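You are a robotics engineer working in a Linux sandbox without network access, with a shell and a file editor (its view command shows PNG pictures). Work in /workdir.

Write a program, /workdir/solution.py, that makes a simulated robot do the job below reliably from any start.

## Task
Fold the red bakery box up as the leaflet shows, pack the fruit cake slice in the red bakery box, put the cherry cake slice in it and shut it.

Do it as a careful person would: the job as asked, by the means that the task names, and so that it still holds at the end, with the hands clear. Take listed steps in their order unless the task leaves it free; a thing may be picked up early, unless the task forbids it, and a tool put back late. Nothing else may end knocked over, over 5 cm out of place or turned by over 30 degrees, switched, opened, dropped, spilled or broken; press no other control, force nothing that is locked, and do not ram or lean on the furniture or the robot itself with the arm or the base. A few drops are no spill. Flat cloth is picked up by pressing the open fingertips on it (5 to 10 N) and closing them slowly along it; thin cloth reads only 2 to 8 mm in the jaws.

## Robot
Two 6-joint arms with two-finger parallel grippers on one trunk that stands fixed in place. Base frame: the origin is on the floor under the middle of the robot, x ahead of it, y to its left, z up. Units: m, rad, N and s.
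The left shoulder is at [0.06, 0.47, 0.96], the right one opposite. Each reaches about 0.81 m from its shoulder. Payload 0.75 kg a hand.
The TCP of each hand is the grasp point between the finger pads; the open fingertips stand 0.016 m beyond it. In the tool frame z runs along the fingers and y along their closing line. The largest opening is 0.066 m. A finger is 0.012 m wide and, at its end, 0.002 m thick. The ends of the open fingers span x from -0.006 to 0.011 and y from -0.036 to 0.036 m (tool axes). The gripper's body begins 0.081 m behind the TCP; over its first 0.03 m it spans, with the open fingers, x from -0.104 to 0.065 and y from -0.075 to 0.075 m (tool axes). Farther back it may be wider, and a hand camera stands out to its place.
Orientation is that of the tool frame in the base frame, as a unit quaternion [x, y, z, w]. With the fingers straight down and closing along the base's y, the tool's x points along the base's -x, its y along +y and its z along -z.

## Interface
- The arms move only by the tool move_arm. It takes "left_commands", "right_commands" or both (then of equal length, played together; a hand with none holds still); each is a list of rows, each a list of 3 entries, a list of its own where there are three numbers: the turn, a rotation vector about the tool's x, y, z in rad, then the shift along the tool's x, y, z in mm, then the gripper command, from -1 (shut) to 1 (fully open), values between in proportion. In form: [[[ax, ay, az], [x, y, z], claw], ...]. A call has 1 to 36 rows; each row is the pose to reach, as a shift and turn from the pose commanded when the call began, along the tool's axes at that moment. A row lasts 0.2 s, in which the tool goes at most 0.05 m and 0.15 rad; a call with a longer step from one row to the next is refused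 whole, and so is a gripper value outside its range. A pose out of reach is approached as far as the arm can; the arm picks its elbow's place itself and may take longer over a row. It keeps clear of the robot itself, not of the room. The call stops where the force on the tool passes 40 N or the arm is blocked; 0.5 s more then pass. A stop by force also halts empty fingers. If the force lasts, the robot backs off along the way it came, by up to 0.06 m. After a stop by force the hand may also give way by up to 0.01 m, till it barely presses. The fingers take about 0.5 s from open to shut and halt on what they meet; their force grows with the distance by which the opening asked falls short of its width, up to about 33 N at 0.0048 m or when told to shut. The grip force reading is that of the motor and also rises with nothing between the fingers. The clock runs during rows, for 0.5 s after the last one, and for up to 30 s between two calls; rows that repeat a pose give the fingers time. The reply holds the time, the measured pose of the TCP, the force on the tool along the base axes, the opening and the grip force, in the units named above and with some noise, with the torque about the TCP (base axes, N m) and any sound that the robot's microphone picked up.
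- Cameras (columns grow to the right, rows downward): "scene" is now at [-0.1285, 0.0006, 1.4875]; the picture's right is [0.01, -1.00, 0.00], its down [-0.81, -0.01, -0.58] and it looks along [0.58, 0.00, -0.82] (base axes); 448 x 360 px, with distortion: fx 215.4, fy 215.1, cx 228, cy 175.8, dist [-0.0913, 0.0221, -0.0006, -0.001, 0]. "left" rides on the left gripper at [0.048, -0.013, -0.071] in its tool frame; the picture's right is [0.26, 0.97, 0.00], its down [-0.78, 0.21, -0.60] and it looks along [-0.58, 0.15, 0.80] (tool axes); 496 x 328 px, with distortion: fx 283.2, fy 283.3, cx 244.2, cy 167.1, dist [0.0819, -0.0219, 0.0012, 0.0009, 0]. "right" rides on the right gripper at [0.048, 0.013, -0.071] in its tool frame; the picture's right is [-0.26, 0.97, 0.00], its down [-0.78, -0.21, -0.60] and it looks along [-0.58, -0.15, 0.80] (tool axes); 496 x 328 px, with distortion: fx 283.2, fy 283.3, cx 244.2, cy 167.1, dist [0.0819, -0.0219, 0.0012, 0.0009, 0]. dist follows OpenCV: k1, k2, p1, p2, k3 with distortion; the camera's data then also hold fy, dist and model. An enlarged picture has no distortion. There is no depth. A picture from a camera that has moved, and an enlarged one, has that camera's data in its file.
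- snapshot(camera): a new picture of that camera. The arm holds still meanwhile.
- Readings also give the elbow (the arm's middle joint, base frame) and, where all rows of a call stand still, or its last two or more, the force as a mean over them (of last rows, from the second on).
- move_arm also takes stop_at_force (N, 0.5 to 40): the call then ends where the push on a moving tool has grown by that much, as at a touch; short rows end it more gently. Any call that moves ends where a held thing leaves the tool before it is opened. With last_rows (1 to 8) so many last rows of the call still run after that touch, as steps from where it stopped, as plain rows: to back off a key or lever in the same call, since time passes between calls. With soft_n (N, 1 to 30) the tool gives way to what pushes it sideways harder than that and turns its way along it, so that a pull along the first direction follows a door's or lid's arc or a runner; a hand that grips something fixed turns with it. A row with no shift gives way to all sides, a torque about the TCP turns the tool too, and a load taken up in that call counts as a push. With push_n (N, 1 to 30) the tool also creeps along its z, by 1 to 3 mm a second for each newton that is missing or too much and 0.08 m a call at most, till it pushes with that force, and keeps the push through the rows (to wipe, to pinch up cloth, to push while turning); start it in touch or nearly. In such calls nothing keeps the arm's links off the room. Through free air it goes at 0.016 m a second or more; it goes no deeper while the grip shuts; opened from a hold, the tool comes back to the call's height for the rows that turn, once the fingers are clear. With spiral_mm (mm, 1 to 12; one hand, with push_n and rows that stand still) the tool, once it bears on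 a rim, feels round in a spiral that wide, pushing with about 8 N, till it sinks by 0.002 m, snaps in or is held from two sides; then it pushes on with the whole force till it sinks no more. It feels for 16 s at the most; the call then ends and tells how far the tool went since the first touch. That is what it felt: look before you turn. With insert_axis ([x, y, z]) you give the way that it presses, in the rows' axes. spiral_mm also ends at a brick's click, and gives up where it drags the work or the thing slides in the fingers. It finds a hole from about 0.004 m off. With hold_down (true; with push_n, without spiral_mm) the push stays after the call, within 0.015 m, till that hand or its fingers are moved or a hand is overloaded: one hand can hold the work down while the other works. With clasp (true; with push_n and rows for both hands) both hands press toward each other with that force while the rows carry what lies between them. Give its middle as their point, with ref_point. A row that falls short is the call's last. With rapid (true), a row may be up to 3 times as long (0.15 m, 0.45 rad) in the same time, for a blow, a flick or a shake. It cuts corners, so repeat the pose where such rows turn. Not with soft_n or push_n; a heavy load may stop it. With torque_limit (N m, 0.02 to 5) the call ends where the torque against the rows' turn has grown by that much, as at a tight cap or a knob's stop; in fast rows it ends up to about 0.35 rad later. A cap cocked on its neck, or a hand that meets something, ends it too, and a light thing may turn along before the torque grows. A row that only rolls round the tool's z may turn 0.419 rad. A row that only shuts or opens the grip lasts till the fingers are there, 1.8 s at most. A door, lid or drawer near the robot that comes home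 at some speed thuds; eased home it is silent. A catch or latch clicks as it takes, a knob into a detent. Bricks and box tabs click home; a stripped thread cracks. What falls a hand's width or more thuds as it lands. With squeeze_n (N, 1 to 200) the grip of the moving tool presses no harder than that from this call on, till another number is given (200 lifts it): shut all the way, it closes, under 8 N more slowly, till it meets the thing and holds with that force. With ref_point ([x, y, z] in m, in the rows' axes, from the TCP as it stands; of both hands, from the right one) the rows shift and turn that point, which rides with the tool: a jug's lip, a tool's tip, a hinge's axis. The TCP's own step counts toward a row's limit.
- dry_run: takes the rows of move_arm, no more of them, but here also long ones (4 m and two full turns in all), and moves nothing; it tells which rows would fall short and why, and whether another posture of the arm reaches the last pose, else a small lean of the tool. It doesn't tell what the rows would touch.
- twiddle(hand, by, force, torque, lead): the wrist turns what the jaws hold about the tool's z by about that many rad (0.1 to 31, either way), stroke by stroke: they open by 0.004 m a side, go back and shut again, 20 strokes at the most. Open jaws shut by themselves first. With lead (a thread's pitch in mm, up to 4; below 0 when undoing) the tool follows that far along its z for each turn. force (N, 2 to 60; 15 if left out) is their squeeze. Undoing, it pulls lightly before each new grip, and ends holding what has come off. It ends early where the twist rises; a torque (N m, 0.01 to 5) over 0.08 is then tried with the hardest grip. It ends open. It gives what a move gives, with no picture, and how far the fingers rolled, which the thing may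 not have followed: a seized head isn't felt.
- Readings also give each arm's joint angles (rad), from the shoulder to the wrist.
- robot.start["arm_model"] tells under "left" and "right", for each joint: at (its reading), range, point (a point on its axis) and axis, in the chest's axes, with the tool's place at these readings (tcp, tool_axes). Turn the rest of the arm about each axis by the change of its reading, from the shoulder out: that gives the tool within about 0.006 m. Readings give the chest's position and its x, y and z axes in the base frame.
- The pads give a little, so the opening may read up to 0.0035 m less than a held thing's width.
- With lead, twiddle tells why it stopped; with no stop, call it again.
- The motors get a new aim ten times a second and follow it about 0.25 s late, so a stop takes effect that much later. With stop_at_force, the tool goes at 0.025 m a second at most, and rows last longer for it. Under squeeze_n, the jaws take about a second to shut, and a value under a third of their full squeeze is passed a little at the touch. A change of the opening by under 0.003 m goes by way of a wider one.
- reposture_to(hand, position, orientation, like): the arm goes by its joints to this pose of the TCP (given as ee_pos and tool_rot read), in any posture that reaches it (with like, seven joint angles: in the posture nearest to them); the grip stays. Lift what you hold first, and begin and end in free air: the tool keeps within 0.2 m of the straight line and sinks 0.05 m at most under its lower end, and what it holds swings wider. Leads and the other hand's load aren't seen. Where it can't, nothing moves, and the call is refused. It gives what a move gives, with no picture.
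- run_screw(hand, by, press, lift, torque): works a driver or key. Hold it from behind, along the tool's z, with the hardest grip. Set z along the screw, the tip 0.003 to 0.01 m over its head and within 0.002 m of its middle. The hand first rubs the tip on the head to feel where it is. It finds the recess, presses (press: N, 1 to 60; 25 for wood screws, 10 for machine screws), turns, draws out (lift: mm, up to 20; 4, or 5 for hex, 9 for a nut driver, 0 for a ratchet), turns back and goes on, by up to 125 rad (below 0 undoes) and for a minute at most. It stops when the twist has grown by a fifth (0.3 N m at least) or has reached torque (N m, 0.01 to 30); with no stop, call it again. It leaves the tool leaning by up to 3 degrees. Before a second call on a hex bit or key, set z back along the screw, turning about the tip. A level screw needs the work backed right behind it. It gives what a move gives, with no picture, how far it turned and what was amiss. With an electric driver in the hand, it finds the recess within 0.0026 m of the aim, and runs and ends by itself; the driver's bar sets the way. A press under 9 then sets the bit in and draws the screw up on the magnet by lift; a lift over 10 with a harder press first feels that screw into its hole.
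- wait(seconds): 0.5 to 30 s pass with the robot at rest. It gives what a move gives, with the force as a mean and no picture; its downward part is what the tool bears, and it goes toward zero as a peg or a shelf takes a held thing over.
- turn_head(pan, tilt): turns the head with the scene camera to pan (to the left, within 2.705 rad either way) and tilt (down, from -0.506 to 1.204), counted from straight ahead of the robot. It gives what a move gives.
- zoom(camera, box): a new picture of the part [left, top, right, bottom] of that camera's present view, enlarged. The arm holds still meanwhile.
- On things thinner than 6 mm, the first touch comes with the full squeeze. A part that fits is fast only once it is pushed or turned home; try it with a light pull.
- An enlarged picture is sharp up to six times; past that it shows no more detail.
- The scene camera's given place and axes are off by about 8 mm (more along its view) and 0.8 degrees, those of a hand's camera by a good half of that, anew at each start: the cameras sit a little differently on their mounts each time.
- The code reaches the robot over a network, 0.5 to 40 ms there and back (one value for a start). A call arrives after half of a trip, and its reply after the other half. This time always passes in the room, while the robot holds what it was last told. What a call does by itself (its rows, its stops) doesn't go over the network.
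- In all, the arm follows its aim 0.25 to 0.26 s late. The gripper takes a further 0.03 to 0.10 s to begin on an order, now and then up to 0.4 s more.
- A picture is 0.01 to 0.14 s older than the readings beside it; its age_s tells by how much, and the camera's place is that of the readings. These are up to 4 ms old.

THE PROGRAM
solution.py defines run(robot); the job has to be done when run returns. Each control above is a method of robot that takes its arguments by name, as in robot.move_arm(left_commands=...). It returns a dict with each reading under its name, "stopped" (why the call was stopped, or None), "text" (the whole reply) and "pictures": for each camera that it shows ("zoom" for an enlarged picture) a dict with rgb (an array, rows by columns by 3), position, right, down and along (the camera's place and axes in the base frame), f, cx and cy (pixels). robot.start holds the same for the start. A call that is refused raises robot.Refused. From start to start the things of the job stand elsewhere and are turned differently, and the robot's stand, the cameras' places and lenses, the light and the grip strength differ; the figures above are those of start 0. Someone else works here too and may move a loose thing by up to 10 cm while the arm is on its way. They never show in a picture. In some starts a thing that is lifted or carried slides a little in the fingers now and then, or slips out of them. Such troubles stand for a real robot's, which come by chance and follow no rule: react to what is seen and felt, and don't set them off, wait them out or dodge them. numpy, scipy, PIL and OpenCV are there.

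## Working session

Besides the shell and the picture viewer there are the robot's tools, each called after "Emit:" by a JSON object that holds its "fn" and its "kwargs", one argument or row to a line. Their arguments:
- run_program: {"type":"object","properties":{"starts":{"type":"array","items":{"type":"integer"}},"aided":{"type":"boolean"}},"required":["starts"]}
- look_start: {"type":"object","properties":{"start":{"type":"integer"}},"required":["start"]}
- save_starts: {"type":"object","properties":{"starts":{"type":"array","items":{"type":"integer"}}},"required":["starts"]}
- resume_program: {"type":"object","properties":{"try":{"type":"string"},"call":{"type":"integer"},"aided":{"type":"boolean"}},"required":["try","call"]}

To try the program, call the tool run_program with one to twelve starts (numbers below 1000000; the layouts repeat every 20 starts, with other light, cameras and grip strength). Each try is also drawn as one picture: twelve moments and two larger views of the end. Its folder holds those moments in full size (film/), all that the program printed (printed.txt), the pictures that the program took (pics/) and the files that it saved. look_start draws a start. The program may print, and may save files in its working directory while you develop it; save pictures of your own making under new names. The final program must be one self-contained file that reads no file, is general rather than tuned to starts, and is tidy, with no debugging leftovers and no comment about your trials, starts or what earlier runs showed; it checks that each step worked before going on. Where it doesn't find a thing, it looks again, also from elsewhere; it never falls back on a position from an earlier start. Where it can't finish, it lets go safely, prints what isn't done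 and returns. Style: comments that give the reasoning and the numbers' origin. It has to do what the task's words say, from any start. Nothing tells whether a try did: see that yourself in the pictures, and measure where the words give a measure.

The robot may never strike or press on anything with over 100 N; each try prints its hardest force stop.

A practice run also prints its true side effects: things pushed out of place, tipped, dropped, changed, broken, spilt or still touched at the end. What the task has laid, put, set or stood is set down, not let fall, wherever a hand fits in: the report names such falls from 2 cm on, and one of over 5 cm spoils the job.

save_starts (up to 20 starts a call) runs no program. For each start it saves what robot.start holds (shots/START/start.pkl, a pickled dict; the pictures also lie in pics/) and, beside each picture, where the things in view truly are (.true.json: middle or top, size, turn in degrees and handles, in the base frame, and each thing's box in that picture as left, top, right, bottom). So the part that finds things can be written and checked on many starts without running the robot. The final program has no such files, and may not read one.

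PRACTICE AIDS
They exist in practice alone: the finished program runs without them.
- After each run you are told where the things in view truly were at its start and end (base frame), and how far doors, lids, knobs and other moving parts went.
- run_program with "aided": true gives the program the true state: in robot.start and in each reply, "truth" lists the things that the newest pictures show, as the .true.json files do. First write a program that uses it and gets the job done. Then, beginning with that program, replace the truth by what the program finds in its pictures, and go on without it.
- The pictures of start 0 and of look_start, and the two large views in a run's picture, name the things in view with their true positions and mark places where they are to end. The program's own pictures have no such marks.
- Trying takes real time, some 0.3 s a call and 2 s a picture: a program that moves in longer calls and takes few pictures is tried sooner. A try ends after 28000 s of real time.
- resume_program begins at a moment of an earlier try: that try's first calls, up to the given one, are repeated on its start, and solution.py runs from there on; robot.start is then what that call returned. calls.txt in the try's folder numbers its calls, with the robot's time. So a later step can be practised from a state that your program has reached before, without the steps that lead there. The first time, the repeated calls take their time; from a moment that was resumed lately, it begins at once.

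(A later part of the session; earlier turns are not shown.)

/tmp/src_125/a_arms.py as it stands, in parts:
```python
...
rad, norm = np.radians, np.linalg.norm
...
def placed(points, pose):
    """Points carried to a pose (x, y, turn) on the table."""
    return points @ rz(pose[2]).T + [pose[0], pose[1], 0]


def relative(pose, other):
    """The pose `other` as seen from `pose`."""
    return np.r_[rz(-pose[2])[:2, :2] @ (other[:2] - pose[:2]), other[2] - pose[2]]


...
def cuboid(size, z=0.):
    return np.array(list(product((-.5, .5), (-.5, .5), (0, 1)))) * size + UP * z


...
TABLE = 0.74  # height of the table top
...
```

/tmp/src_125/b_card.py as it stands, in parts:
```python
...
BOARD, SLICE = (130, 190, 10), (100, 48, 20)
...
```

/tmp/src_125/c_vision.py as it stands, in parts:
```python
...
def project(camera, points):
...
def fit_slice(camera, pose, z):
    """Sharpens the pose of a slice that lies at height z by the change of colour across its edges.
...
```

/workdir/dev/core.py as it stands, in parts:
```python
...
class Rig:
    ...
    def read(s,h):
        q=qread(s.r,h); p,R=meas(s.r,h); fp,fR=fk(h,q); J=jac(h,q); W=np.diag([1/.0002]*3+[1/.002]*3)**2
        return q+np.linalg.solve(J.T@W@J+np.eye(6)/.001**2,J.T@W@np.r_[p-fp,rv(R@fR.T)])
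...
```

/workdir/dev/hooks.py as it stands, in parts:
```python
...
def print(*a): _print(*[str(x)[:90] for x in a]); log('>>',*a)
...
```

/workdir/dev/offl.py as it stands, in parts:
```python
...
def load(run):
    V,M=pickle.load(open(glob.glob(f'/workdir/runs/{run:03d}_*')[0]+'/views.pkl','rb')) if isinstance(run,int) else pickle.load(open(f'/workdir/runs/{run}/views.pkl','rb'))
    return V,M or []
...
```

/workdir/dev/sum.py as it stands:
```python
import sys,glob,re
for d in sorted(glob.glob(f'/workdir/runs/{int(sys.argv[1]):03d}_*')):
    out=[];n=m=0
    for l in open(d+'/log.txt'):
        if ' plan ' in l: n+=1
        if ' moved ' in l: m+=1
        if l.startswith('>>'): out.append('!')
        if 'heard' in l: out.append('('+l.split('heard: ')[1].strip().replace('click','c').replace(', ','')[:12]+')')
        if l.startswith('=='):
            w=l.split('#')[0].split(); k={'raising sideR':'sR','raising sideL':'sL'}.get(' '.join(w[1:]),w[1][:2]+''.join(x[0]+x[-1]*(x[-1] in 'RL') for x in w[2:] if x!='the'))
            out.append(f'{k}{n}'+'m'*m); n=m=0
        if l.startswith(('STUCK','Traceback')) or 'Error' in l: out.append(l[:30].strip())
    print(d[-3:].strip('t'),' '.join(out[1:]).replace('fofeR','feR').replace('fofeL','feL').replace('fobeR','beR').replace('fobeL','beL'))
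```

```bash
cd /workdir; python dev/sum.py 125 | cut -c1-260; grep -h -E "^(off|restate|!!.*stopped|>> [^D]|STUCK)" runs/125_*/log.txt | cut -c1-150 | head -70
```

```text
001 sR2m sL2 feR1m feL1m rafw2mm (cc) lofw2 beR1 beL1m rabw1 crl1 fowR2 fowL3 fof1 pafcs1m paccs1 shb1
003 sR3m sL2 feR1m feL1m rafw2 (cc) lofw2 beR1 beL1 rabw1 crl1 fowR2 fowL3 fof1 pafcs1m paccs1 shb1
005 sR5m sL3 feR1m feL1 rafw2m (cc) lofw2 beR1 beL1m rabw1 crl1 fowR3 fowL3 fof1 pafcs1m paccs1 shb1
008 sR2 sL2mm feR1m feL1 rafw2m (cc) lofw2 beR1 beL1 rabw1 crl1 fowR2 fowL2 fof1 ! pafcs2m paccs1 shb1
010 sL2 sR2m feR1m feL1 ! rafw3 (cc) lofw2 beR1 beL1 rabw1 crl1 fowR2 fowL3 fof1 pafcs1m paccs1 shb1
012 sR2m sL2 feR1m feL1 rafw3m (cc) lofw2 beR1 beL1m rabw1 crl1 fowR2 fowL3 fof1 pafcs1m paccs1 shb1
014 sR2m sL2 feR1m feL1 ! rafw3 (cc) lofw2 beR1 beL1 rabw1 crl1 fowR3 fowL3 fof1 pafcs1m paccs2 shb2
016 sR2m sL3 feR1m feL1 rafw2 (cc) lofw2 beR1 beL1 rabw1 crl1 fowR3 fowL3 fof1 pafcs1m paccs1 shb1
018 sR2 sL2m feR1m feL1 rafw2m (cc) lofw2 beR1 beL1m rabw1 crl1 fowR2 fowL3 fof1 pafcs1m paccs1 shb1
019 sL3 sR2m feR1m feL1 ! rafw3 (cc) lofw2m beR1 beL1 rabw1 crl1 fowR2 fowL2 fof1 pafcs1m paccs2 shb1
028 sR2 sL2mm feR1m feL1 rafw2 (cc) lofw2m beR1 beL1 rabw1 crl1 fowR2 fowL4 fof1 pafcs1m paccs1 shb1
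038 sR2 sL2mm feR1m feL1 rafw2m (cc) lofw2m beR1 beL1 rabw1 crl1 fowR2 fowL3 fof1 pafcs1m paccs1 shb1
!! 279 stopped in row 1 (right hand): the held thing left the tool; the commanded pose is now the measured one
restate left 2 0.009
restate right 6 0.01
!! 398 stopped in row 1 (left hand): the held thing left the tool; the commanded pose is now the measured one
restate left 5 0.009
restate right 8 0.038
!! 551 stopped in row 1 (right hand): the held thing left the tool; the commanded pose is now the measured one
restate left 1 0.007
!! 552 stopped (right hand): the held thing left the tool; the commanded pose is now the measured one
restate right 0 0.003
!! 389 stopped in row 1 (left hand): the held thing left the tool; the commanded pose is now the measured one
restate left 6 0.008
restate right 6 0.035
!! 422 stopped in row 1 (left hand): the held thing left the tool; the commanded pose is now the measured one
restate left 3 0.013
restate right 4 0.037
!! 448 stopped in row 1 (left hand): the held thing left the tool; the commanded pose is now the measured one
restate left 3 0.011
restate right 5 0.041
!! 452 stopped in row 2 (left hand): the held thing left the tool; the commanded pose is now the measured one
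restate left 3 0.079
restate right 6 0.051
!! 552 stopped in row 1 (right hand): the held thing left the tool; the commanded pose is now the measured one
restate left 1 0.009
restate right 7 0.01
!! 374 stopped in row 1 (right hand): the held thing left the tool; the commanded pose is now the measured one
restate left 3 0.007
restate right 3 0.003
!! 563 stopped in row 2 (left hand): the held thing left the tool; the commanded pose is now the measured one
restate left 7 0.15
restate right 5 0.024
!! 566 stopped in row 2 (left hand): the held thing left the tool; the commanded pose is now the measured one
restate left 6 0.103
!! 567 stopped (left hand): the held thing left the tool; the commanded pose is now the measured one
restate right 6 0.04
!! 569 stopped in row 1 (left hand): the held thing left the tool; the commanded pose is now the measured one
restate left 6 0.102
restate right 8 0.047
!! 574 stopped in row 2 (left hand): the held thing left the tool; the commanded pose is now the measured one
restate left 1 0.029
!! 575 stopped (left hand): the held thing left the tool; the commanded pose is now the measured one
restate right 8 0.035
restate right 12 0.019
off right [11.736, 0.015]
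!! 369 stopped in row 1 (left hand): the held thing left the tool; the commanded pose is now the measured one
restate left 6 0.011
restate right 6 0.043
!! 445 stopped in row 5 (right hand): the held thing left the tool; the commanded pose is now the measured one
restate left 2 0.007
restate right 171 0.554
>> packing the fruit cake slice: stopped in row 5 (right hand): the held thing left the tool; the commanded pose is now the measured one
!! 217 stopped in row 16 (right hand): the force on the tool passed its limit at 40 N (the readings are from after th
restate left 12 0.021
restate right 49 0.708
>> raising the front wall: stopped in row 16 (right hand): the force on the tool passed its limit at 40 N
!! 281 stopped in row 1 (right hand): the held thing left the tool; the commanded pose is now the measured one
restate left 6 0.009
restate right 3 0.003
!! 288 stopped in row 1 (right hand): the held thing left the tool; the commanded pose is now the measured one
restate left 6 0.012
restate right 6 0.02
!! 419 stopped in row 2 (left hand): the held thing left the tool; the commanded pose is now the measured one
restate left 3 0.04
restate right 6 0.028
!! 442 stopped in row 1 (left hand): the held thing left the tool; the commanded pose is now the measured one
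restate left 2 0.011
restate right 6 0.03
!! 446 stopped in row 2 (left hand): the held thing left the tool; the commanded pose is now the measured one
restate left 4 0.097
!! 447 stopped (left hand): the held thing left the tool; the commanded pose is now the measured one
```

```bash
cd /workdir; sed -n '/folding the flap/,$p' runs/125_start2014/log.txt | cut -c1-220
```

```text
== folding the flap #487 t647 real 1085
#492 cherry [598. -49. -45.] 10 back=25 <r 375 90 z1 2 t0>
#493 fruit [ 541. -118.  -37.] 10 
#502 moved l0.3/g25/az0t0[-76,-12,27] [360.  30.  -2.] [363.  30.  -2.]  <r 361 26 z1 -2 t0>
#493 plan r2.1/g15/az-9t13[183,-141,19] 7s
#515 cherry [598. -48. -46.] 10  <f 388 29 z13 88 t0>
#516 fruit [388.  32. -92.] 3.0 
== packing the fruit cake slice #516 t684 real 1113
#519 cherry [598. -48. -46.] 10 
#531 cherry [ 520. -125.  -45.] 10  <c 519 -131 z20 -45 t0>
#531 plan r1.8/g14/az-43t12[163,-150,18] 0s
#544 cherry [342.  29. -92.] 3.0  <f 391 30 z13 88 t0> <c 329 25 z13 87 t0>
#547 cherry [342.  28. -92.] 3.0 
#547 plan l0.3/g14/az0t0[-21,-4,11] 0s
#560 cherry [333.  34. -92.] 3.0  <f 399 28 z12 87 t0> <c 331 32 z13 88 t0>
== packing the cherry cake slice #560 t736 real 1157
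#560 plan l0.8/g24/az-90t48[0,220,78] r0.5/g15/az0t0[0,-71,33] r0.2/g32/az90t26[0,-34,150] l0.4/g16/az-105t25[0,91,37] 0s
swing check [(85, 87), (29, 27)]
#587 wait back=87 lid=87 wingR=104 flap=91 <r 361 23 z1 -2 t0> <f 398 25 z11 87 t2> <c 332 29 z13 88 t0> r[  0 -56  61] F[-6 -7 10] w57.7
#591 wait lid=85 <r 360 20 z1 -2 t0> <f 397 22 z12 87 t1> <c 331 26 z13 88 t0> r[  27 -412  347] F[11  4  5] w65.5
#593 t780 measured back 89(87) lid 85(85) flap 88(92) [363.  25.  -2.] 
#593 plan r0.0/g22/az0t0[0,-42,54] 0s
#598 wait lid=94 flap=85 r[ -2 -45  50] F[1 1 4] w0.1
#602 wait  r[  24 -407  349] F[11  2  5] w65.9
#604 t800 measured back 90(88) lid 90(94) flap 88(85) [362.  25.  -2.] 
== shutting the box #604 t800 real 1243
END 1243 799.7 {'move_arm': (339, 687), 'snapshot': (124, 102), 'zoom': (109, 71), 'wait': (22, 114), 'reposture_to': (10, 12)} 
```

```bash
cd /workdir; grep -n -E "^(54[0-9]|55[0-9]|560) " runs/125_start2014/calls.txt | cut -d: -f2 | tr '\n' ';'; echo; ls runs/125_start2014/pics | grep -v json | tail -32 | tr '\n' ' '; sed -n '/^def fit_slice/,/^def [a-z_]*(/p' src/c_vision.py src/d_world.py; sed -n '/    def cake/,/    def find_board/p' src/c_vision.py
```

```text
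540 715.5 s move_arm;541 718.7 s move_arm;542 718.8 s zoom;543 718.9 s snapshot;544 719.0 s zoom;545 719.1 s zoom;546 719.3 s snapshot;547 719.3 s zoom;548 722.5 s move_arm;549 722.5 s zoom;550 722.6 s snapshot;551 724.0 s move_arm;552 726.4 s move_arm;553 728.1 s move_arm;554 730.5 s move_arm;555 731.5 s move_arm;556 733.0 s move_arm;557 736.0 s move_arm;558 736.0 s zoom;559 736.1 s snapshot;560 736.2 s zoom;
557_scene.png 558_zoom.png 560_right.png 568_zoom.png 569_scene.png 570_zoom.png 572_zoom.png 573_right.png 581_zoom.png 582_scene.png 583_zoom.png 584_zoom.png 585_scene.png 586_zoom.png 588_zoom.png 589_left.png 597_zoom.png 598_scene.png 599_zoom.png 601_zoom.png 602_left.png 603_right.png 608_zoom.png 626_scene.png 630_scene.png 631_zoom.png 632_zoom.png 634_zoom.png 637_scene.png 641_scene.png 642_zoom.png 643_zoom.png def fit_slice(camera, pose, z):
    """Sharpens the pose of a slice that lies at height z by the change of colour across its edges.

    The camera is in the base frame (m). Gives the pose and the mean contrast along the two long top edges."""
    camera = seen_from(camera, rz(pose[2]), np.r_[pose[:2] / 1000, TABLE + z / 1000])
    colour, robot, half = np.log(smooth(camera['rgb'], .8) + 25), robot_mask(camera['rgb']), np.array(SLICE) / 2
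    rows = []
    for axis, side in product((1, 0), (1, -1)):
        out, along = np.eye(3)[axis] * side, np.eye(3)[1 - axis]
        ticks = np.linspace(-.9, .9, 16 if axis else 8) * half[1 - axis]
        for height in [SLICE[2]] + [0] * int(camera['position'] @ out > half[axis] + 25):
            rows += [(out * half[axis] + along * t + UP * height, along, out) for t in ticks]
    points, tangents, outward = np.array(rows).transpose(1, 0, 2)
    across = edge_normals(camera, points, tangents, outward)[1] * 1.5
    shifts = np.array(list(product(range(-14, 15, 2), range(-14, 15), rad(np.arange(-7.5, 8, 1.5)))))
    at = project(camera, np.array([placed(points, shift) for shift in shifts]))
    change = (sample(colour, at + across) - sample(colour, at - across)) * (sample(robot, at, 1) < .5)[..., None]
    # Averaging along stretches of four points cancels raisins and grain; the cap keeps one edge from ruling.
    contrast = np.minimum(norm(change.reshape(len(shifts), -1, 4, 3).mean(2), axis=2), .35)
    best = np.argmax(contrast.sum(1) - .002 * (shifts[:, :2] ** 2).sum(1))
    long_top = ((points[:, 2] > 0) & (outward[:, 1] != 0))[::4]
    return np.r_[placed(shifts[best], pose)[:2], pose[2] + shifts[best, 2]], contrast[best, long_top].mean()


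# --------------------------------------------------------------------------------------------------- the filter

# The state: the box's pose, its creases, the scene camera's shift and turn, and for each arm its joints' offsets
# (6), a shift and turn of the whole (6), the joints' give under load (4) and a shift and turn that fade as the arm
# moves on (6). The spreads follow the stated errors: 8 mm and 0.8 degrees, and some mm and 2 to 6 degrees.
BOX, ANGLES, SCENE = slice(0, 3), slice(3, 17), slice(17, 23)
ARM = {'left': slice(23, 45), 'right': slice(45, 67)}
ARM_SPREAD = np.r_[.015, .02, .025, [.045] * 3, 9, 9, 7, [.008] * 3, .002, .004, .02, .02, [1.5] * 3, [.009] * 3]
SPREAD = np.r_[18, 18, .06, [.3] * 14, [7] * 3, [.011] * 3, ARM_SPREAD, ARM_SPREAD]


class World:
    """A Kalman filter for where the box, its panels, the fingertips and the cameras truly are."""

    def __init__(self):
        self.x, self.P, self.mount = np.zeros(len(SPREAD)), np.diag(SPREAD ** 2), {}

    @property
    def pose(self):
        return self.x[BOX].copy()

    def box(self, x=None):
        x = self.x if x is None else x
        return rz(x[2]), np.r_[x[:2] / 1000, TABLE]

    def angles(self, x=None):
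        return dict(zip(CREASES, (self.x if x is None else x)[ANGLES].tolist()))

    def expect(self, angles, spread):
        for name, angle in angles.items():
            i = ANGLES.start + CREASES.index(name)
            self.P[i, :] = self.P[:, i] = 0
            self.x[i], self.P[i, i] = angle, spread ** 2

    def box_may_have_moved(self, mm):
        self.P[BOX, BOX] += np.diag([mm, mm, mm / 160]) ** 2

    def arm_moved(self, hand, way):
        i, kept = np.arange(ARM[hand].stop - 6, ARM[hand].stop), np.exp(-way / 1.5)
        self.x[i] *= kept
        self.P[i, :] *= kept
        self.P[:, i] *= kept
        self.P[i, i] += (1 - kept ** 2) * ARM_SPREAD[-6:] ** 2

    def tcp(self, hand, q, x=None):
        """The true pose of the TCP at these joint readings."""
        a = (self.x if x is None else x)[ARM[hand]]
        load = gravity(hand, q)[1:5] - [5, 3, 0, 0]  # counted from a middling posture
        p, R = forward(hand, q + a[:6] + np.r_[0, a[12:16] * load, 0])
        return p + (a[6:9] + a[16:19]) / 1000, rotation(a[9:12] + a[19:22]) @ R

    def tips(self, hand, q):
        """The true pose of the fingertips in the box frame."""
        (p, R), (Rb, origin) = self.tcp(hand, q), self.box()
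        return Rb.T @ ((p - origin) * 1000 + R @ TIP), Rb.T @ R

    def rough_joints(self, hand, p, R):
        """Joint readings for any number of fingertip poses in the box frame, without the give under load."""
        a, (Rb, origin) = self.x[ARM[hand]], self.box()
        p = origin + ((p - R @ TIP) @ Rb.T - a[6:9] - a[16:19]) / 1000
        return inverse(hand, p, rotation(-a[9:12] - a[19:22]) @ Rb @ R) - a[:6]

    def joints(self, hand, p, R, near):
        """The joint readings at which the fingertips truly have this pose in the box frame."""
        q, (Rb, origin) = self.rough_joints(hand, p, R), self.box()
        q = q if np.abs(q - near).max() < 1.5 else near
        p, R, lever = origin + Rb @ (p - R @ TIP) / 1000, Rb @ R, np.array([1, 1, 1, .2, .2, .2])
        for _ in range(8):
            at, turned = self.tcp(hand, q)
            error = np.r_[p - at, rotvec(R @ turned.T)] * lever
            if np.abs(error).max() < 1e-4:
                break
            J = jacobian(hand, q) * lever[:, None]
            q = q + np.clip(np.linalg.solve(J.T @ J + 1e-6 * np.eye(6), J.T @ error), -.3, .3)
        if np.abs(error).max() > 2e-3 or (q < Q_LOW + .02).any() or (q > Q_HIGH - .02).any() or q[2] < .3:
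            raise Stuck(f'the {hand} hand does not reach')
        return q

    def camera(self, name, picture, q=None, x=None):
        """A picture's camera with its true place and axes in the base frame."""
        if name == 'scene':
            error = (self.x if x is None else x)[SCENE]
            return nudged(picture, error[:3] / 1000, error[3:])
        p, R = self.tcp(name, q, x)
        return carried({**picture, **self.mount[name]}, R, p + R @ self.mount[name]['position'] / 1000)

    def camera_in_box(self, name, picture, q=None, x=None):
        return seen_from(self.camera(name, picture, q, x), *self.box(x))

    def derivatives(self, function, *parts):
        """The derivatives of a function of the state by the parts of the state that it depends on."""
        now, steps = function(self.x), np.diag(.01 * np.sqrt(np.diag(self.P)))
        H = np.zeros((len(now), len(self.x)))
        for j in np.r_[parts]:
            H[:, j] = (function(self.x + steps[j]) - now) / steps[j, j]
        return H

    def felt(self, hand, q, point, z):
        """Takes in that a point of the tool touches something z over the table, unless that is hard to believe."""
        def height(x):
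            p, R = self.tcp(hand, q, x)
            return (p[2:] - TABLE) * 1000 + R[2] @ point

        H, error = self.derivatives(height, ARM[hand])[0], z - height(self.x)[0]
        variance = H @ self.P @ H + .7 ** 2
        if abs(error) < 3 * np.sqrt(variance) + 2:
            gain = self.P @ H / variance
            self.x, self.P = self.x + gain * error, self.P - np.outer(gain, gain) * variance

    def fit(self, name, picture, q, reach=8, without=()):
        """Takes in the card's edges in a picture, looking at least `reach` pixels from where they are due."""
        r, g, b = smooth(picture['rgb'], .7).transpose(2, 0, 1)
        redness, robot = r - (g + b) / 2, robot_mask(picture['rgb'])
        first = self.camera_in_box(name, picture, q)

        def shown(x):  # all that one picture can tell: the camera's pose in the box frame, and the creases
            camera = self.camera_in_box(name, picture, q, x)
            return np.r_[camera['position'], 100 * rotvec(axes_of(camera) @ axes_of(first).T), x[ANGLES]]

        H = self.derivatives(shown, BOX, SCENE if name == 'scene' else ARM[name])
        H[6:, ANGLES] = np.eye(len(CREASES))
        root = np.linalg.cholesky(H @ self.P @ H.T + 1e-6 * np.eye(len(H)))
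        gain, z = self.P @ H.T @ np.linalg.inv(root).T, np.zeros(len(H))
        # The less sure the camera's pose, the farther the edges may be from their places.
        drift = root[:3] / norm(first['position']) + np.cross(root[3:6].T / 100, first['along']).T
        reach = int(np.clip(1.5 * first['f'] * norm(axes_of(first)[:, :2].T @ drift) + 4, reach, 35))
        for pixels in [reach] + [n for n in (25, 15, 8, 5, 3, 3) if n < reach]:
            x = self.x + gain @ z
            camera = self.camera_in_box(name, picture, q, x)
            i, found, across, face = find_card_edges(camera, self.angles(x), redness, robot, pixels, without)
            if len(i) < 8:
                return

            def misses(d):
                moved, angles = nudged(camera, d[:3], d[3:6] / 100), dict(zip(CREASES, x[ANGLES] + d[6:]))
                points = edge_points(angles, moved['position'], EDGES[i], face)[0]
                return ((project(moved, points) - found) * across).sum(1)

            residuals = misses(np.zeros(len(z)))
            J = np.column_stack([(misses(e * .02) - residuals) / .02 for e in np.eye(len(z))]) @ root
            # Neighbouring samples share their errors, so each counts a quarter.
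            step, information = robust_step(J, residuals, z, np.maximum(.8, pixels / 2 * .8 ** np.arange(8)), .25)
            z = z + step
        self.x = self.x + gain @ z
        self.P = self.P - gain @ (np.eye(len(z)) - np.linalg.inv(information)) @ gain.T


    def cake(self, kind):
        """Above 0 where the colour is that of this slice, -1 where it is not, 0 on raisins, icing and the robot."""
        _, g, b = self.rgb.transpose(2, 0, 1)
        if kind == 'fruit':
            own = 1. * ((self.tint > .3) & (self.hue > .18) & (self.hue < .44) & (self.level < 1))
        else:  # in a bright picture the board's light grain turns as yellow as the cake, but stays darker
            own = ((g - b > .15) & (self.hue > .64) & (self.level > .85)) * np.where(g > 1.12, 1, .3)
        return own - ((own == 0) & ~self.dark & (self.level > .5) & ((self.tint > .15) | (self.level < 1.1)))

    def hull(self, mask):
        return half_planes(cv2.approxPolyDP(cv2.convexHull(self.xy[mask].astype(np.float32)), 3, True)[:, 0])

    def find_table(self, known):
        """The table's outline: the grey patch that the known things lie on, without its narrow outgrowths."""
        grey = (self.tint < .15) & (self.level > .72) | self.grown(known, 8) & ~self.dark
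        return self.hull(part_with(self.grown(grey, -32, 32), known))

    def find_leaflet(self, known):
        """The ground that the leaflet hides, found by the red pictures on it; None if it is not in view."""
        printed = self.grown(self.red & ~self.grown(known, 14), -4, 4)
        if printed.sum() * self.scale ** 2 < 800:
            return None
        white = (self.level > 1.22) & (self.tint < .3) | (self.rgb[..., 2] > 1.08 * self.rgb[..., 0]) & (self.level > 1)
        paper = self.grown(white, -4, 4) & ~self.grown(known, 8)
        return self.hull(part_with(self.grown(printed, 70), printed) & (paper | self.grown(printed, 25)))


def part_with(mask, seed):
    """The connected part of a mask that holds most of the seed."""
    if not (seed & mask).any():
        raise Stuck('the table is not in view')
    labels = cv2.connectedComponents(mask.astype(np.uint8))[1]
    return labels == np.bincount(labels[seed & mask]).argmax()


def fit_slice(camera, pose, z):
    """Sharpens the pose of a slice that lies at height z by the change of colour across its edges.

    The camera is in the base frame (m). Gives the pose and the mean contrast along the two long top edges."""
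    camera = seen_from(camera, rz(pose[2]), np.r_[pose[:2] / 1000, TABLE + z / 1000])
    colour, robot, half = np.log(smooth(camera['rgb'], .8) + 25), robot_mask(camera['rgb']), np.array(SLICE) / 2
    rows = []
    for axis, side in product((1, 0), (1, -1)):
        out, along = np.eye(3)[axis] * side, np.eye(3)[1 - axis]
        ticks = np.linspace(-.9, .9, 16 if axis else 8) * half[1 - axis]
        for height in [SLICE[2]] + [0] * int(camera['position'] @ out > half[axis] + 25):
            rows += [(out * half[axis] + along * t + UP * height, along, out) for t in ticks]
    points, tangents, outward = np.array(rows).transpose(1, 0, 2)
    across = edge_normals(camera, points, tangents, outward)[1] * 1.5
    shifts = np.array(list(product(range(-14, 15, 2), range(-14, 15), rad(np.arange(-7.5, 8, 1.5)))))
    at = project(camera, np.array([placed(points, shift) for shift in shifts]))
    change = (sample(colour, at + across) - sample(colour, at - across)) * (sample(robot, at, 1) < .5)[..., None]
    # Averaging along stretches of four points cancels raisins and grain; the cap keeps one edge from ruling.
    contrast = np.minimum(norm(change.reshape(len(shifts), -1, 4, 3).mean(2), axis=2), .35)
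    best = np.argmax(contrast.sum(1) - .002 * (shifts[:, :2] ** 2).sum(1))
    long_top = ((points[:, 2] > 0) & (outward[:, 1] != 0))[::4]
    return np.r_[placed(shifts[best], pose)[:2], pose[2] + shifts[best, 2]], contrast[best, long_top].mean()
```

```bash
cd /workdir; cat > /tmp/sl.py <<'EOF'
import pickle,sys,numpy as np,cv2,glob
src=''.join(open(f).read() for f in sorted(glob.glob('/workdir/src/[a-h]_*.py'))); exec(src)
run=sys.argv[1]; lo,hi=int(sys.argv[2]),int(sys.argv[3])
views,_=pickle.load(open(glob.glob(f'/workdir/runs/{run}*')[0]+'/views.pkl','rb'))
ims=[]
for v in views:
    if v[1]=='slice' and lo<=v[0]<=hi:
        c,(pose,z),tr=v[2],v[3],v[6]
        o,con=fit_slice(c,pose,z)
        T={k:(np.array(tr[k]['centre'])*1000,tr[k]['yaw']) for k in ('fruit cake slice','cherry cake slice','red bakery box') if k in tr}
        print(v[0],'from',(pose*[1,1,57.3]).round(),'to',(o*[1,1,57.3]).round(),round(float(con),2),{k[:3]:(a.round().tolist(),round(b)) for k,(a,b) in T.items()})
        im=cv2.resize(c['rgb'],None,fx=1.5,fy=1.5,interpolation=cv2.INTER_CUBIC)
        for P,col in ((pose,(0,0,255)),(o,(0,255,0))):
            top=np.array([[sx*SLICE[0]/2,sy*SLICE[1]/2,z+SLICE[2]] for sx,sy in ((1,1),(1,-1),(-1,-1),(-1,1))])
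            u=project(c,placed(top,P)/1000+[0,0,TABLE])*1.5
            cv2.polylines(im,[u.round().astype(np.int32)],True,col,1)
        ims.append(cv2.resize(im,(640,480)))
while len(ims)%2: ims.append(ims[0]*0)
cv2.imwrite('/workdir/pics/m.png',np.vstack([np.hstack(ims[i:i+2]) for i in range(0,len(ims),2)])[...,::-1])
EOF
python /tmp/sl.py 125_start2014 544 560
```

```text
544 from [353.  31. -89.] to [342.  29. -92.] 0.24 {'fru': ([391.0, 30.0, 753.0], 88), 'che': ([329.0, 25.0, 753.0], 87), 'red': ([363.0, 26.0, 741.0], -2)}
544 from [342.  29. -92.] to [342.  29. -92.] 0.24 {'fru': ([391.0, 30.0, 753.0], 88), 'che': ([329.0, 25.0, 753.0], 87), 'red': ([363.0, 26.0, 741.0], -2)}
547 from [352.  31. -92.] to [342.  28. -92.] 0.23 {'fru': ([391.0, 30.0, 753.0], 88), 'che': ([329.0, 25.0, 753.0], 87), 'red': ([363.0, 26.0, 741.0], -2)}
547 from [342.  28. -92.] to [342.  28. -92.] 0.23 {'fru': ([391.0, 30.0, 753.0], 88), 'che': ([329.0, 25.0, 753.0], 87), 'red': ([363.0, 26.0, 741.0], -2)}
550 from [342.  28. -92.] to [331.  28. -93.] 0.31 {'fru': ([391.0, 30.0, 753.0], 88), 'che': ([329.0, 25.0, 753.0], 87), 'red': ([363.0, 26.0, 741.0], -2)}
560 from [330.  36. -90.] to [333.  34. -92.] 0.35 {'fru': ([399.0, 28.0, 752.0], 87), 'che': ([331.0, 32.0, 753.0], 88), 'red': ([360.0, 26.0, 741.0], -2)}
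560 from [333.  34. -92.] to [333.  34. -92.] 0.35 {'fru': ([399.0, 28.0, 752.0], 87), 'che': ([331.0, 32.0, 753.0], 88), 'red': ([360.0, 26.0, 741.0], -2)}
```

View /workdir/pics/m.png

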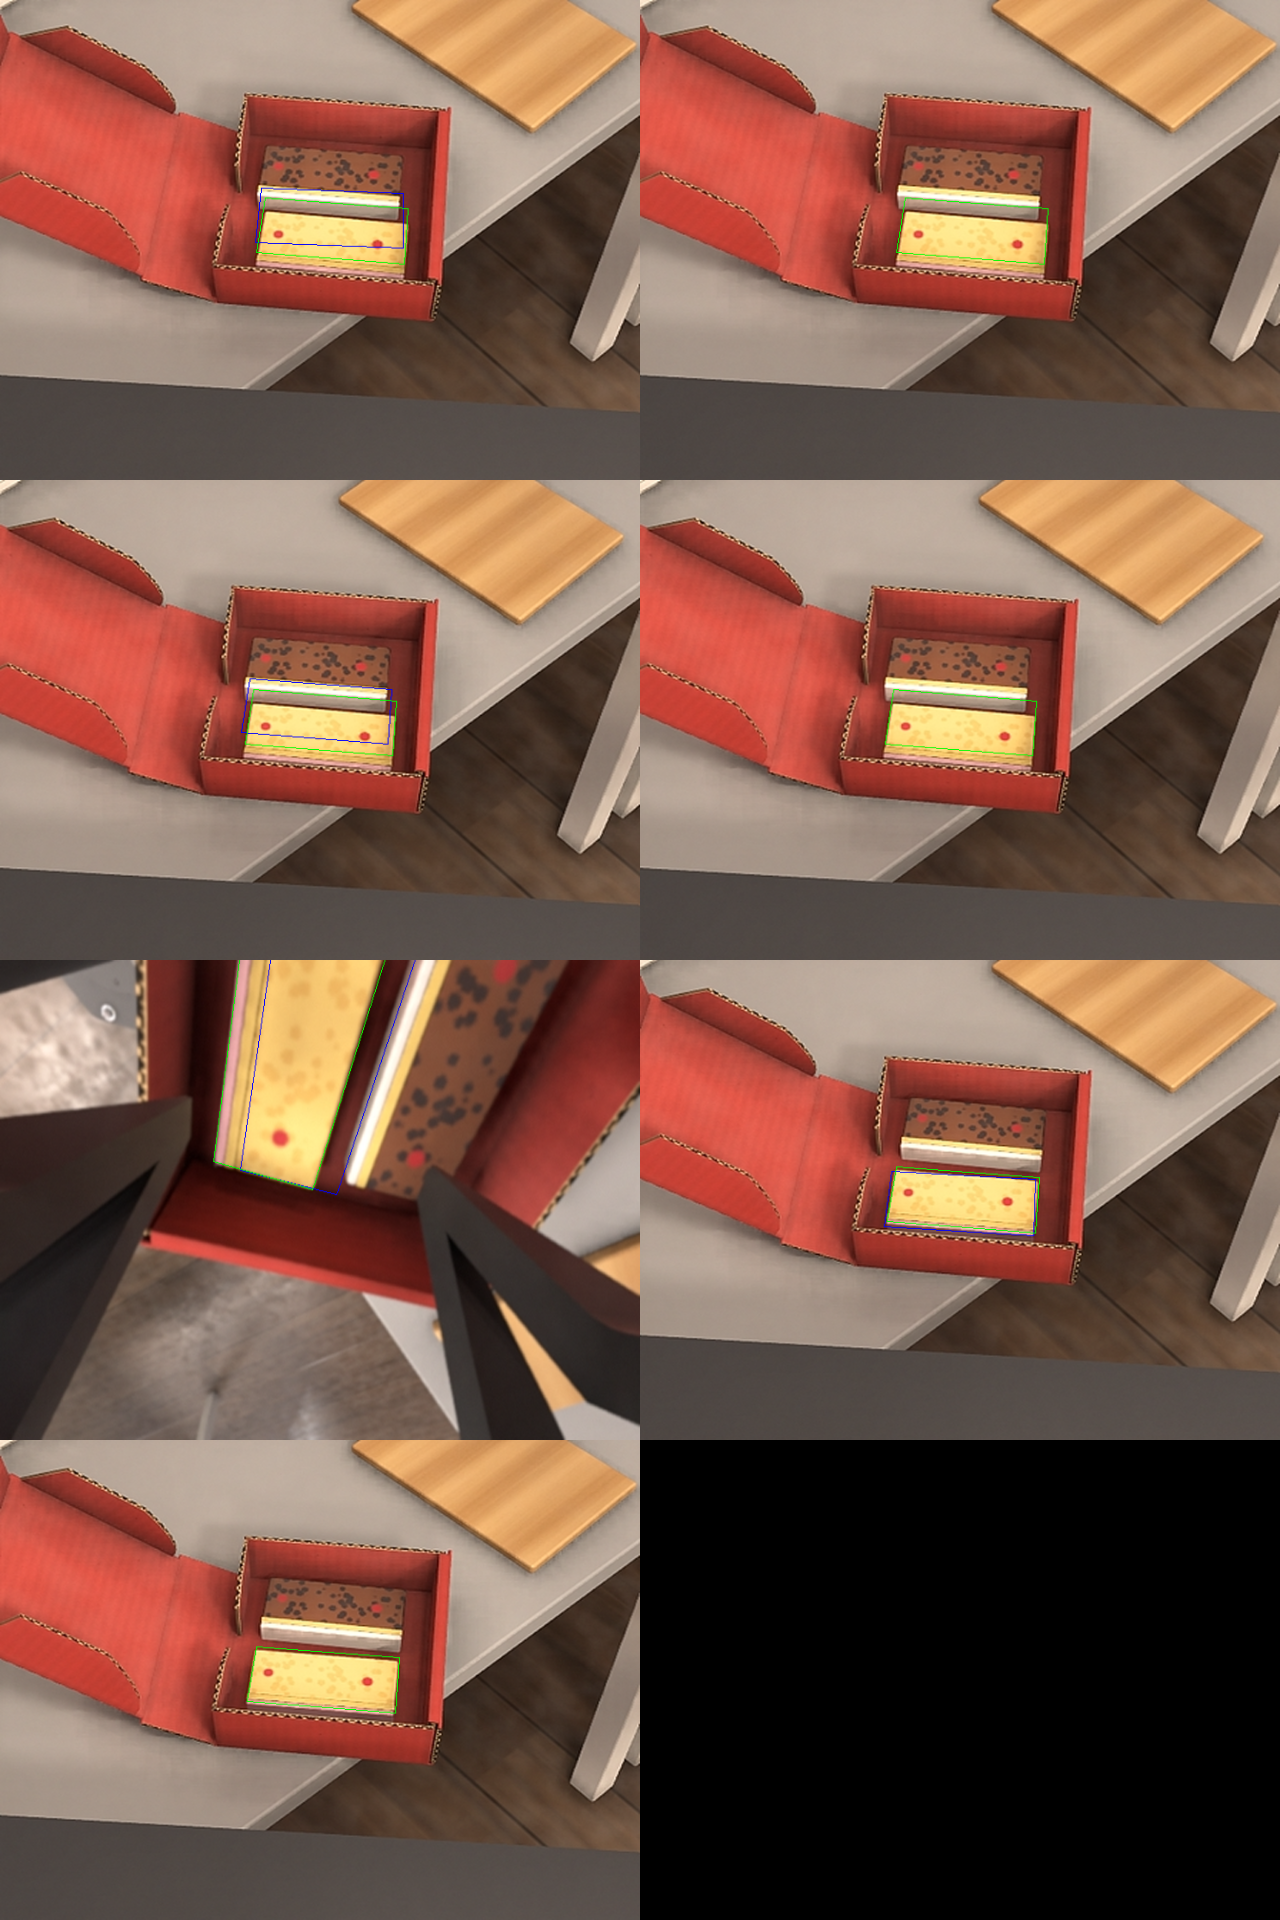

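```bash
cd /workdir; grep -n -E "^SLICE|^BOARD|wing" src/b_card.py src/c_vision.py | cut -c1-200; cat > /tmp/st.py <<'EOF'
import pickle,sys,numpy as np,cv2,glob
src=''.join(open(f).read() for f in sorted(glob.glob('/workdir/src/[a-h]_*.py'))); exec(src)
for d in sorted(glob.glob('/workdir/runs/119_*')+glob.glob('/workdir/runs/125_*')+glob.glob('/workdir/runs/11[0134]_*')):
    try: views,_=pickle.load(open(d+'/views.pkl','rb')); st=pickle.load(open(d+'/states.pkl','rb'))
    except Exception: continue
    sl=[v for v in views if v[1]=='slice']
    if not sl or 'red bakery box' not in sl[-1][6]: continue
    tr=sl[-1][6]
    P=lambda k:np.r_[np.array(tr[k]['centre'][:2])*1000,rad(tr[k]['yaw'])]
    box=P('red bakery box'); 
    if 'red bakery box inside' in tr: box=P('red bakery box inside')
    out=[]
    s=pickle.loads(st[min(k for k in st if k>=sl[-1][0])]); wb=s['w']['x'][:3]
    for k in ('fruit','cherry'):
        r=relative(box,P(k+' cake slice')); c=np.abs(placed(cuboid(SLICE),r)).max(0); e=relative(wb,s['slices'][k][0]); ce=np.abs(placed(cuboid(SLICE),e)).max(0)
        out.append(f"{k[0]} x{r[0]:4.0f} y{r[1]:3.0f} out {c[0]:.0f} est x{e[0]:4.0f} out {ce[0]:.0f}")
    print(d[14:],' | '.join(out),[round(tr['red bakery box '+w+' lid wing']['now']) for w in ('right','left')])
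EOF
python /tmp/st.py; grep -E "cherry \[|plan r|plan l" runs/125_start2019/log.txt | tail -8 | cut -c1-170
```

```text
src/b_card.py:5:BOARD, SLICE = (130, 190, 10), (100, 48, 20)
src/b_card.py:25:SIDES, FRONT_EARS, BACK_EARS, WINGS = [(n + 'R', n + 'L') for n in ('side', 'front ear', 'back ear', 'wing')]
src/b_card.py:38:    **pair_of('wing', ['lid'], (72, 0), (0, -1),
src/c_vision.py:186:ANGLE_RANGE = {'back': 88, 'roll': 184, 'flap': 120, 'wingR': 120, 'wingL': 120}
#516 cherry [ 530. -323.  -88.] 10  <f 406 36 z13 -92 t0>
#520 cherry [ 530. -323.  -88.] 10 
#520 plan r1.7/g14/az94t12[159,-348,18] 0s
#533 cherry [364.  32. -91.] 3.0  <c 346 37 z13 -92 t0>
#536 cherry [364.  31. -91.] 3.0 
#536 plan l0.3/g14/az0t0[-17,1,11] 0s
#549 cherry [352.  37. -92.] 3.0  <r 372 33 z1 -2 t0> <f 409 35 z13 -90 t0> <c 346 42 z13 -91 t0>
#549 plan l0.7/g25/az-90t48[0,216,85] r0.4/g16/az0t0[0,-71,33] r0.3/g32/az90t26[0,-34,150] l0.2/g16/az-90t25[0,91,37] 0sTraceback (most recent call last):
  File "/tmp/st.py", line 11, in <module>
    if 'red bakery box inside' in tr: box=P('red bakery box inside')
                                          ~^^^^^^^^^^^^^^^^^^^^^^^^^
  File "/tmp/st.py", line 9, in <lambda>
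    P=lambda k:np.r_[np.array(tr[k]['centre'][:2])*1000,rad(tr[k]['yaw'])]
                              ~~~~~^^^^^^^^^^
KeyError: 'centre'
```

```bash
cd /workdir; sed -i "/red bakery box inside/d; s/box=P('red bakery box'); /box=P('red bakery box'); box[:2]+=rz(box[2])[:2,:2]@[0,2]/" /tmp/st.py; python /tmp/st.py; sed -n 30,50p src/b_card.py; sed -n '/    def search/,/    def find_box/p' src/c_vision.py
```

```text
110_start100 f x  36 y  4 out 65 est x  29 out 53 | c x -31 y  1 out 55 est x -30 out 55 [100, 94]
110_start101 f x  36 y -1 out 63 est x  28 out 52 | c x -29 y  1 out 53 est x -31 out 55 [100, 101]
110_start103 f x  31 y  1 out 57 est x  28 out 53 | c x -32 y -1 out 56 est x -33 out 57 [100, 97]
110_start104 f x  34 y  5 out 60 est x  27 out 52 | c x -31 y -1 out 55 est x -31 out 56 [100, 96]
110_start111 f x  33 y -3 out 58 est x  28 out 52 | c x -30 y -2 out 54 est x -31 out 56 [100, 100]
110_start69 f x  32 y  3 out 58 est x  28 out 53 | c x -30 y  0 out 56 est x -29 out 56 [98, 100]
110_start74 f x  33 y  0 out 58 est x  26 out 51 | c x -29 y -1 out 53 est x -29 out 54 [100, 100]
110_start88 f x  33 y  4 out 59 est x  29 out 53 | c x -32 y  3 out 57 est x -31 out 56 [100, 100]
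110_start92 f x  30 y  0 out 55 est x  28 out 54 | c x -33 y  4 out 57 est x -34 out 58 [98, 100]
110_start95 f x  30 y  3 out 55 est x  29 out 54 | c x -31 y  3 out 55 est x -30 out 54 [99, 98]
111_start104 f x  30 y  0 out 56 est x  27 out 52 | c x -33 y -0 out 57 est x -35 out 60 [100, 100]
111_start106 f x  33 y  2 out 59 est x  28 out 52 | c x -32 y -0 out 56 est x -32 out 56 [100, 97]
111_start107 f x  36 y  5 out 63 est x  25 out 49 | c x -31 y  1 out 55 est x -31 out 58 [100, 100]
111_start109 f x  32 y  4 out 58 est x  28 out 53 | c x -31 y  1 out 55 est x -29 out 54 [100, 101]
111_start110 f x  33 y -2 out 58 est x  28 out 54 | c x -32 y  8 out 57 est x -33 out 59 [100, 100]
111_start112 f x  31 y  3 out 57 est x  28 out 53 | c x -32 y  3 out 56 est x -33 out 58 [100, 100]
111_start113 f x  31 y -2 out 56 est x  25 out 49 | c x -33 y  1 out 57 est x -30 out 54 [100, 97]
111_start116 f x  29 y  3 out 53 est x  27 out 52 | c x -33 y  3 out 58 est x -37 out 62 [99, 100]
111_start118 f x  31 y  2 out 56 est x  30 out 56 | c x -31 y  2 out 55 est x -30 out 55 [100, 99]
111_start69 f x  31 y  1 out 57 est x  27 out 52 | c x -31 y  1 out 56 est x -30 out 55 [100, 100]
111_start74 f x  31 y  3 out 56 est x  27 out 51 | c x -33 y -2 out 58 est x -29 out 53 [100, 95]
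111_start82 f x  37 y -1 out 64 est x  29 out 54 | c x -29 y  1 out 54 est x -29 out 54 [100, 100]
119_start1005 f x  31 y  3 out 56 est x  27 out 52 | c x -32 y -1 out 57 est x -28 out 52 [100, 100]
119_start1016 f x  29 y  2 out 54 est x  27 out 52 | c x -32 y  1 out 57 est x -32 out 57 [100, 102]
119_start1019 f x  31 y  0 out 56 est x  27 out 52 | c x -32 y -1 out 56 est x -33 out 60 [100, 100]
119_start1027 f x  34 y  3 out 61 est x  29 out 54 | c x -31 y  1 out 56 est x -32 out 57 [97, 98]
119_start11 f x  39 y -3 out 63 est x  28 out 53 | c x -27 y  1 out 52 est x -26 out 50 [100, 100]
119_start134 f x  29 y  2 out 53 est x  28 out 52 | c x -30 y  1 out 56 est x -27 out 52 [100, 100]
119_start138 f x  33 y  1 out 58 est x  26 out 51 | c x -33 y -3 out 58 est x -32 out 57 [100, 100]
119_start148 f x  36 y -2 out 62 est x  28 out 55 | c x -29 y  4 out 54 est x -30 out 55 [99, 101]
125_start2001 f x  33 y -3 out 57 est x  28 out 52 | c x -30 y  0 out 55 est x -29 out 55 [100, 103]
125_start2003 f x  30 y  4 out 55 est x  29 out 54 | c x -31 y  3 out 55 est x -31 out 57 [100, 101]
125_start2005 f x  28 y  1 out 53 est x  26 out 50 | c x -31 y  2 out 56 est x -27 out 52 [100, 101]
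125_start2008 f x  30 y -2 out 55 est x  28 out 52 | c x -32 y -1 out 57 est x -26 out 51 [97, 100]
125_start2010 f x  32 y  8 out 57 est x  27 out 51 | c x -31 y  1 out 55 est x -31 out 55 [100, 101]
125_start2012 f x  30 y  0 out 55 est x  28 out 53 | c x -32 y -0 out 57 est x -36 out 61 [101, 100]
125_start2014 f x  39 y  1 out 64 est x  25 out 49 | c x -29 y  3 out 53 est x -29 out 54 [100, 101]
125_start2016 f x  29 y  4 out 55 est x  26 out 50 | c x -32 y -0 out 56 est x -31 out 56 [100, 101]
125_start2018 f x  35 y -3 out 62 est x  30 out 55 | c x -31 y -0 out 56 est x -30 out 57 [100, 100]
125_start2019 f x  37 y  1 out 63 est x  29 out 53 | c x -26 y  6 out 51 est x -29 out 54 [100, 100]
125_start2028 f x  33 y -1 out 60 est x  28 out 53 | c x -33 y -2 out 57 est x -30 out 56 [100, 103]
125_start2038 f x  35 y  3 out 59 est x  29 out 53 | c x -31 y -4 out 55 est x -30 out 55 [100, 100]
              [(80, -70.7), (80, -130.3), (116.5, -130.3), (126.3, -111.5), (126.3, -70.7)]),
    **pair_of('back ear', SIDES, (0, 70.7), (1, 0),
              [(80, 70.7), (80, 129.3), (116.5, 129.3), (126.3, 110), (126.3, 70.7)]),
    'front': Panel('floor', (0, -74), (-1, 0), symmetric([(78, -74), (78, -125.2)])),
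    'top': Panel('front', (0, -125.2), (-1, 0), symmetric([(74.5, -125.2), (74.5, -132)])),
    'inner': Panel('top', (0, -132), (-1, 0), symmetric([(74, -132), (71.3, -181.2)])),
    'back': Panel('floor', (0, 74), (1, 0), symmetric([(77.5, 74), (77.5, 125.2)])),
    'lid': Panel('back', (0, 125.2), (1, 0), symmetric([(72.5, 125.2), (72.5, 263.2)])),
    **pair_of('wing', ['lid'], (72, 0), (0, -1),
              [(72, 131.5), (80, 133.7), (88, 138.7), (96, 146.7), (104, 157), (116, 178), (116, 239.5), (72, 257)]),
    'flap': Panel('lid', (0, 263.2), (1, 0), symmetric([(68, 263.2), (56.5, 307)]))}
NAMES = list(PANELS)
CREASES = NAMES[1:]
RIMS = {name: half_planes(panel.outline) for name, panel in PANELS.items()}
FLAT = dict.fromkeys(CREASES, 0.)
SHUT = {'back': 89, 'lid': 91, 'flap': 88}
FRONT_WALL, LID = ('front', 'top', 'inner') + FRONT_EARS, ('back', 'lid', 'flap')


def family(name):
    """A panel and all that hangs on it."""
    def search(self, evidence, shapes, near, span, step):
        """The best pose within `span` degrees of `near`, and the shares of it that are borne out and belied."""
        for turns in (np.arange(-span, span + 1, step), np.linspace(-.7, .7, 7) * step):
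            _, near, seen, belied = max((self.match(evidence, shapes, near + UP * turn) for turn in rad(turns)),
                                        key=lambda found: found[0])
        return near, seen, belied

    def find_box(self, angles, near, span):
```

```bash
cd /workdir; for r in 110_start100 110_start101 111_start107 111_start82 119_start11 119_start148 125_start2018 125_start2038 119_start1027 110_start104; do echo "-- $r"; sed -n '/== folding the flap/,/== packing the cherry/p' runs/$r/log.txt | grep -E "<[fcr] " | cut -c1-130; done
```

```text
-- 110_start100
#491 moved l0.3/g25/az0t0[-76,0,27] [360.  30.  -2.] [362.  31.  -1.]  <r 364 29 z1 -2 t0>
#504 cherry [611. -59. -64.] 10  <f 393 30 z13 -91 t0>
#521 cherry [ 508. -109.  -63.] 10  <c 513 -110 z20 -64 t0>
#534 cherry [331.  32. -92.] 3.0  <f 400 33 z13 -86 t0> <c 333 32 z13 -92 t0>
-- 110_start101
#457 moved l0.3/g33/az0t0[76,0,27] [340.  70.   4.] [340.  71.   4.]  <r 344 67 z1 4 t0>
#470 cherry [553.  -7. -59.] 10  <r 341 68 z1 4 t0> <f 371 69 z13 -86 t0>
#483 cherry [458. -59. -61.] 10  <c 462 -61 z20 -60 t0>
#496 cherry [309.  70. -87.] 3.0  <f 377 72 z13 -83 t0> <c 312 69 z13 -86 t0>
-- 111_start107
#407 moved l0.3/g25/az0t0[-76,0,27] [360.  30.  -2.] [362.  31.  -2.]  <r 357 32 z1 -2 t0>
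#420 cherry [581. -60. -54.] 10  <f 384 36 z13 88 t0>
#433 cherry [ 495. -121.  -54.] 10  <c 490 -119 z20 -55 t0>
#446 cherry [331.  34. -95.] 3.0  <f 393 38 z13 92 t0> <c 326 36 z13 -92 t0>
-- 111_start82
#577 cherry [543.  27. -52.] 10  <f 379 98 z13 -95 t0>
#594 cherry [455. -44. -51.] 10  <c 451 -45 z20 -51 t0>
#607 cherry [326. 105. -93.] 3.0  <f 386 96 z13 -98 t0> <c 320 103 z13 -93 t0>
-- 119_start11
#422 moved l0.3/g16/az0t0[-76,-12,27] [350.  40.  -2.] [354.  44.  -2.]  <r 351 37 z1 -3 t0>
#435 cherry [563. -24. -54.] 10  <f 380 37 z13 -92 t0>
#450 cherry [473. -88. -54.] 10  <c 472 -93 z20 -55 t0>
#463 cherry [335.  42. -91.] 3.0  <c 320 38 z13 -93 t0>
#480 cherry [328.  47. -92.] 3.0  <f 389 35 z13 -93 t0> <c 323 42 z13 -92 t0>
-- 119_start148
#490 cherry [616. -37. -65.] 10 back=24 <r 375 76 z1 2 t0>
#500 moved l0.3/g25/az0t0[-76,0,27] [360.  30.  -2.] [360.  31.  -2.]  <r 360 27 z1 -2 t0>
#513 cherry [615. -36. -66.] 10  <f 389 29 z13 -91 t0>
#530 cherry [513. -81. -66.] 10  <c 516 -83 z20 -66 t0>
#543 cherry [339.  29. -91.] 3.0  <c 328 29 z13 -92 t0>
#559 cherry [330.  34. -92.] 3.0  <f 394 26 z13 -94 t0> <c 329 34 z13 -91 t0>
-- 125_start2018
#488 moved r0.3/g35/az0t0[0,-71,29] [370.  40.   4.] [370.  43.   3.]  <r 361 39 z1 3 t0>
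#501 cherry [569. -23. -52.] 10  <f 391 38 z13 -86 t0>
#517 cherry [485. -93. -51.] 10  <c 476 -95 z20 -51 t0>
#530 cherry [340.  40. -84.] 3.0  <f 396 40 z13 -84 t0> <c 330 39 z13 -86 t0>
-- 125_start2038
#467 moved l0.3/g25/az0t0[-76,0,27] [360.  40.  -2.] [360.  42.  -2.]  <r 362 43 z1 -2 t0>
#480 cherry [556. -29. -51.] 10  <f 391 48 z13 -91 t0>
#496 cherry [470. -95. -51.] 10  <c 472 -92 z20 -52 t0>
#509 cherry [329.  41. -93.] 3.0  <f 396 47 z13 -92 t0> <c 330 42 z13 -92 t0>
-- 119_start1027
#448 moved l0.4/g25/az0t0[-76,-12,27] [360.  30.  -2.] [364.  31.  -2.]  <r 365 25 z1 -2 t0>
#461 cherry [575. -53. -54.] 10  <f 394 28 z13 -91 t0>
#476 cherry [ 491. -118.  -55.] 10  <c 491 -123 z20 -54 t0>
#489 cherry [332.  33. -93.] 3.0  <f 399 29 z13 -88 t0> <c 334 29 z13 -93 t0>
-- 110_start104
#395 moved l0.3/g25/az0t0[-76,0,27] [360.  30.  -2.] [362.  31.  -1.]  <r 364 28 z1 -2 t0>
#408 cherry [ 467. -353.   59.] 10  <f 393 32 z13 88 t0>
#425 cherry [331.  32. -90.] 3.0  <f 398 34 z13 91 t0> <c 333 30 z13 -92 t0>
```

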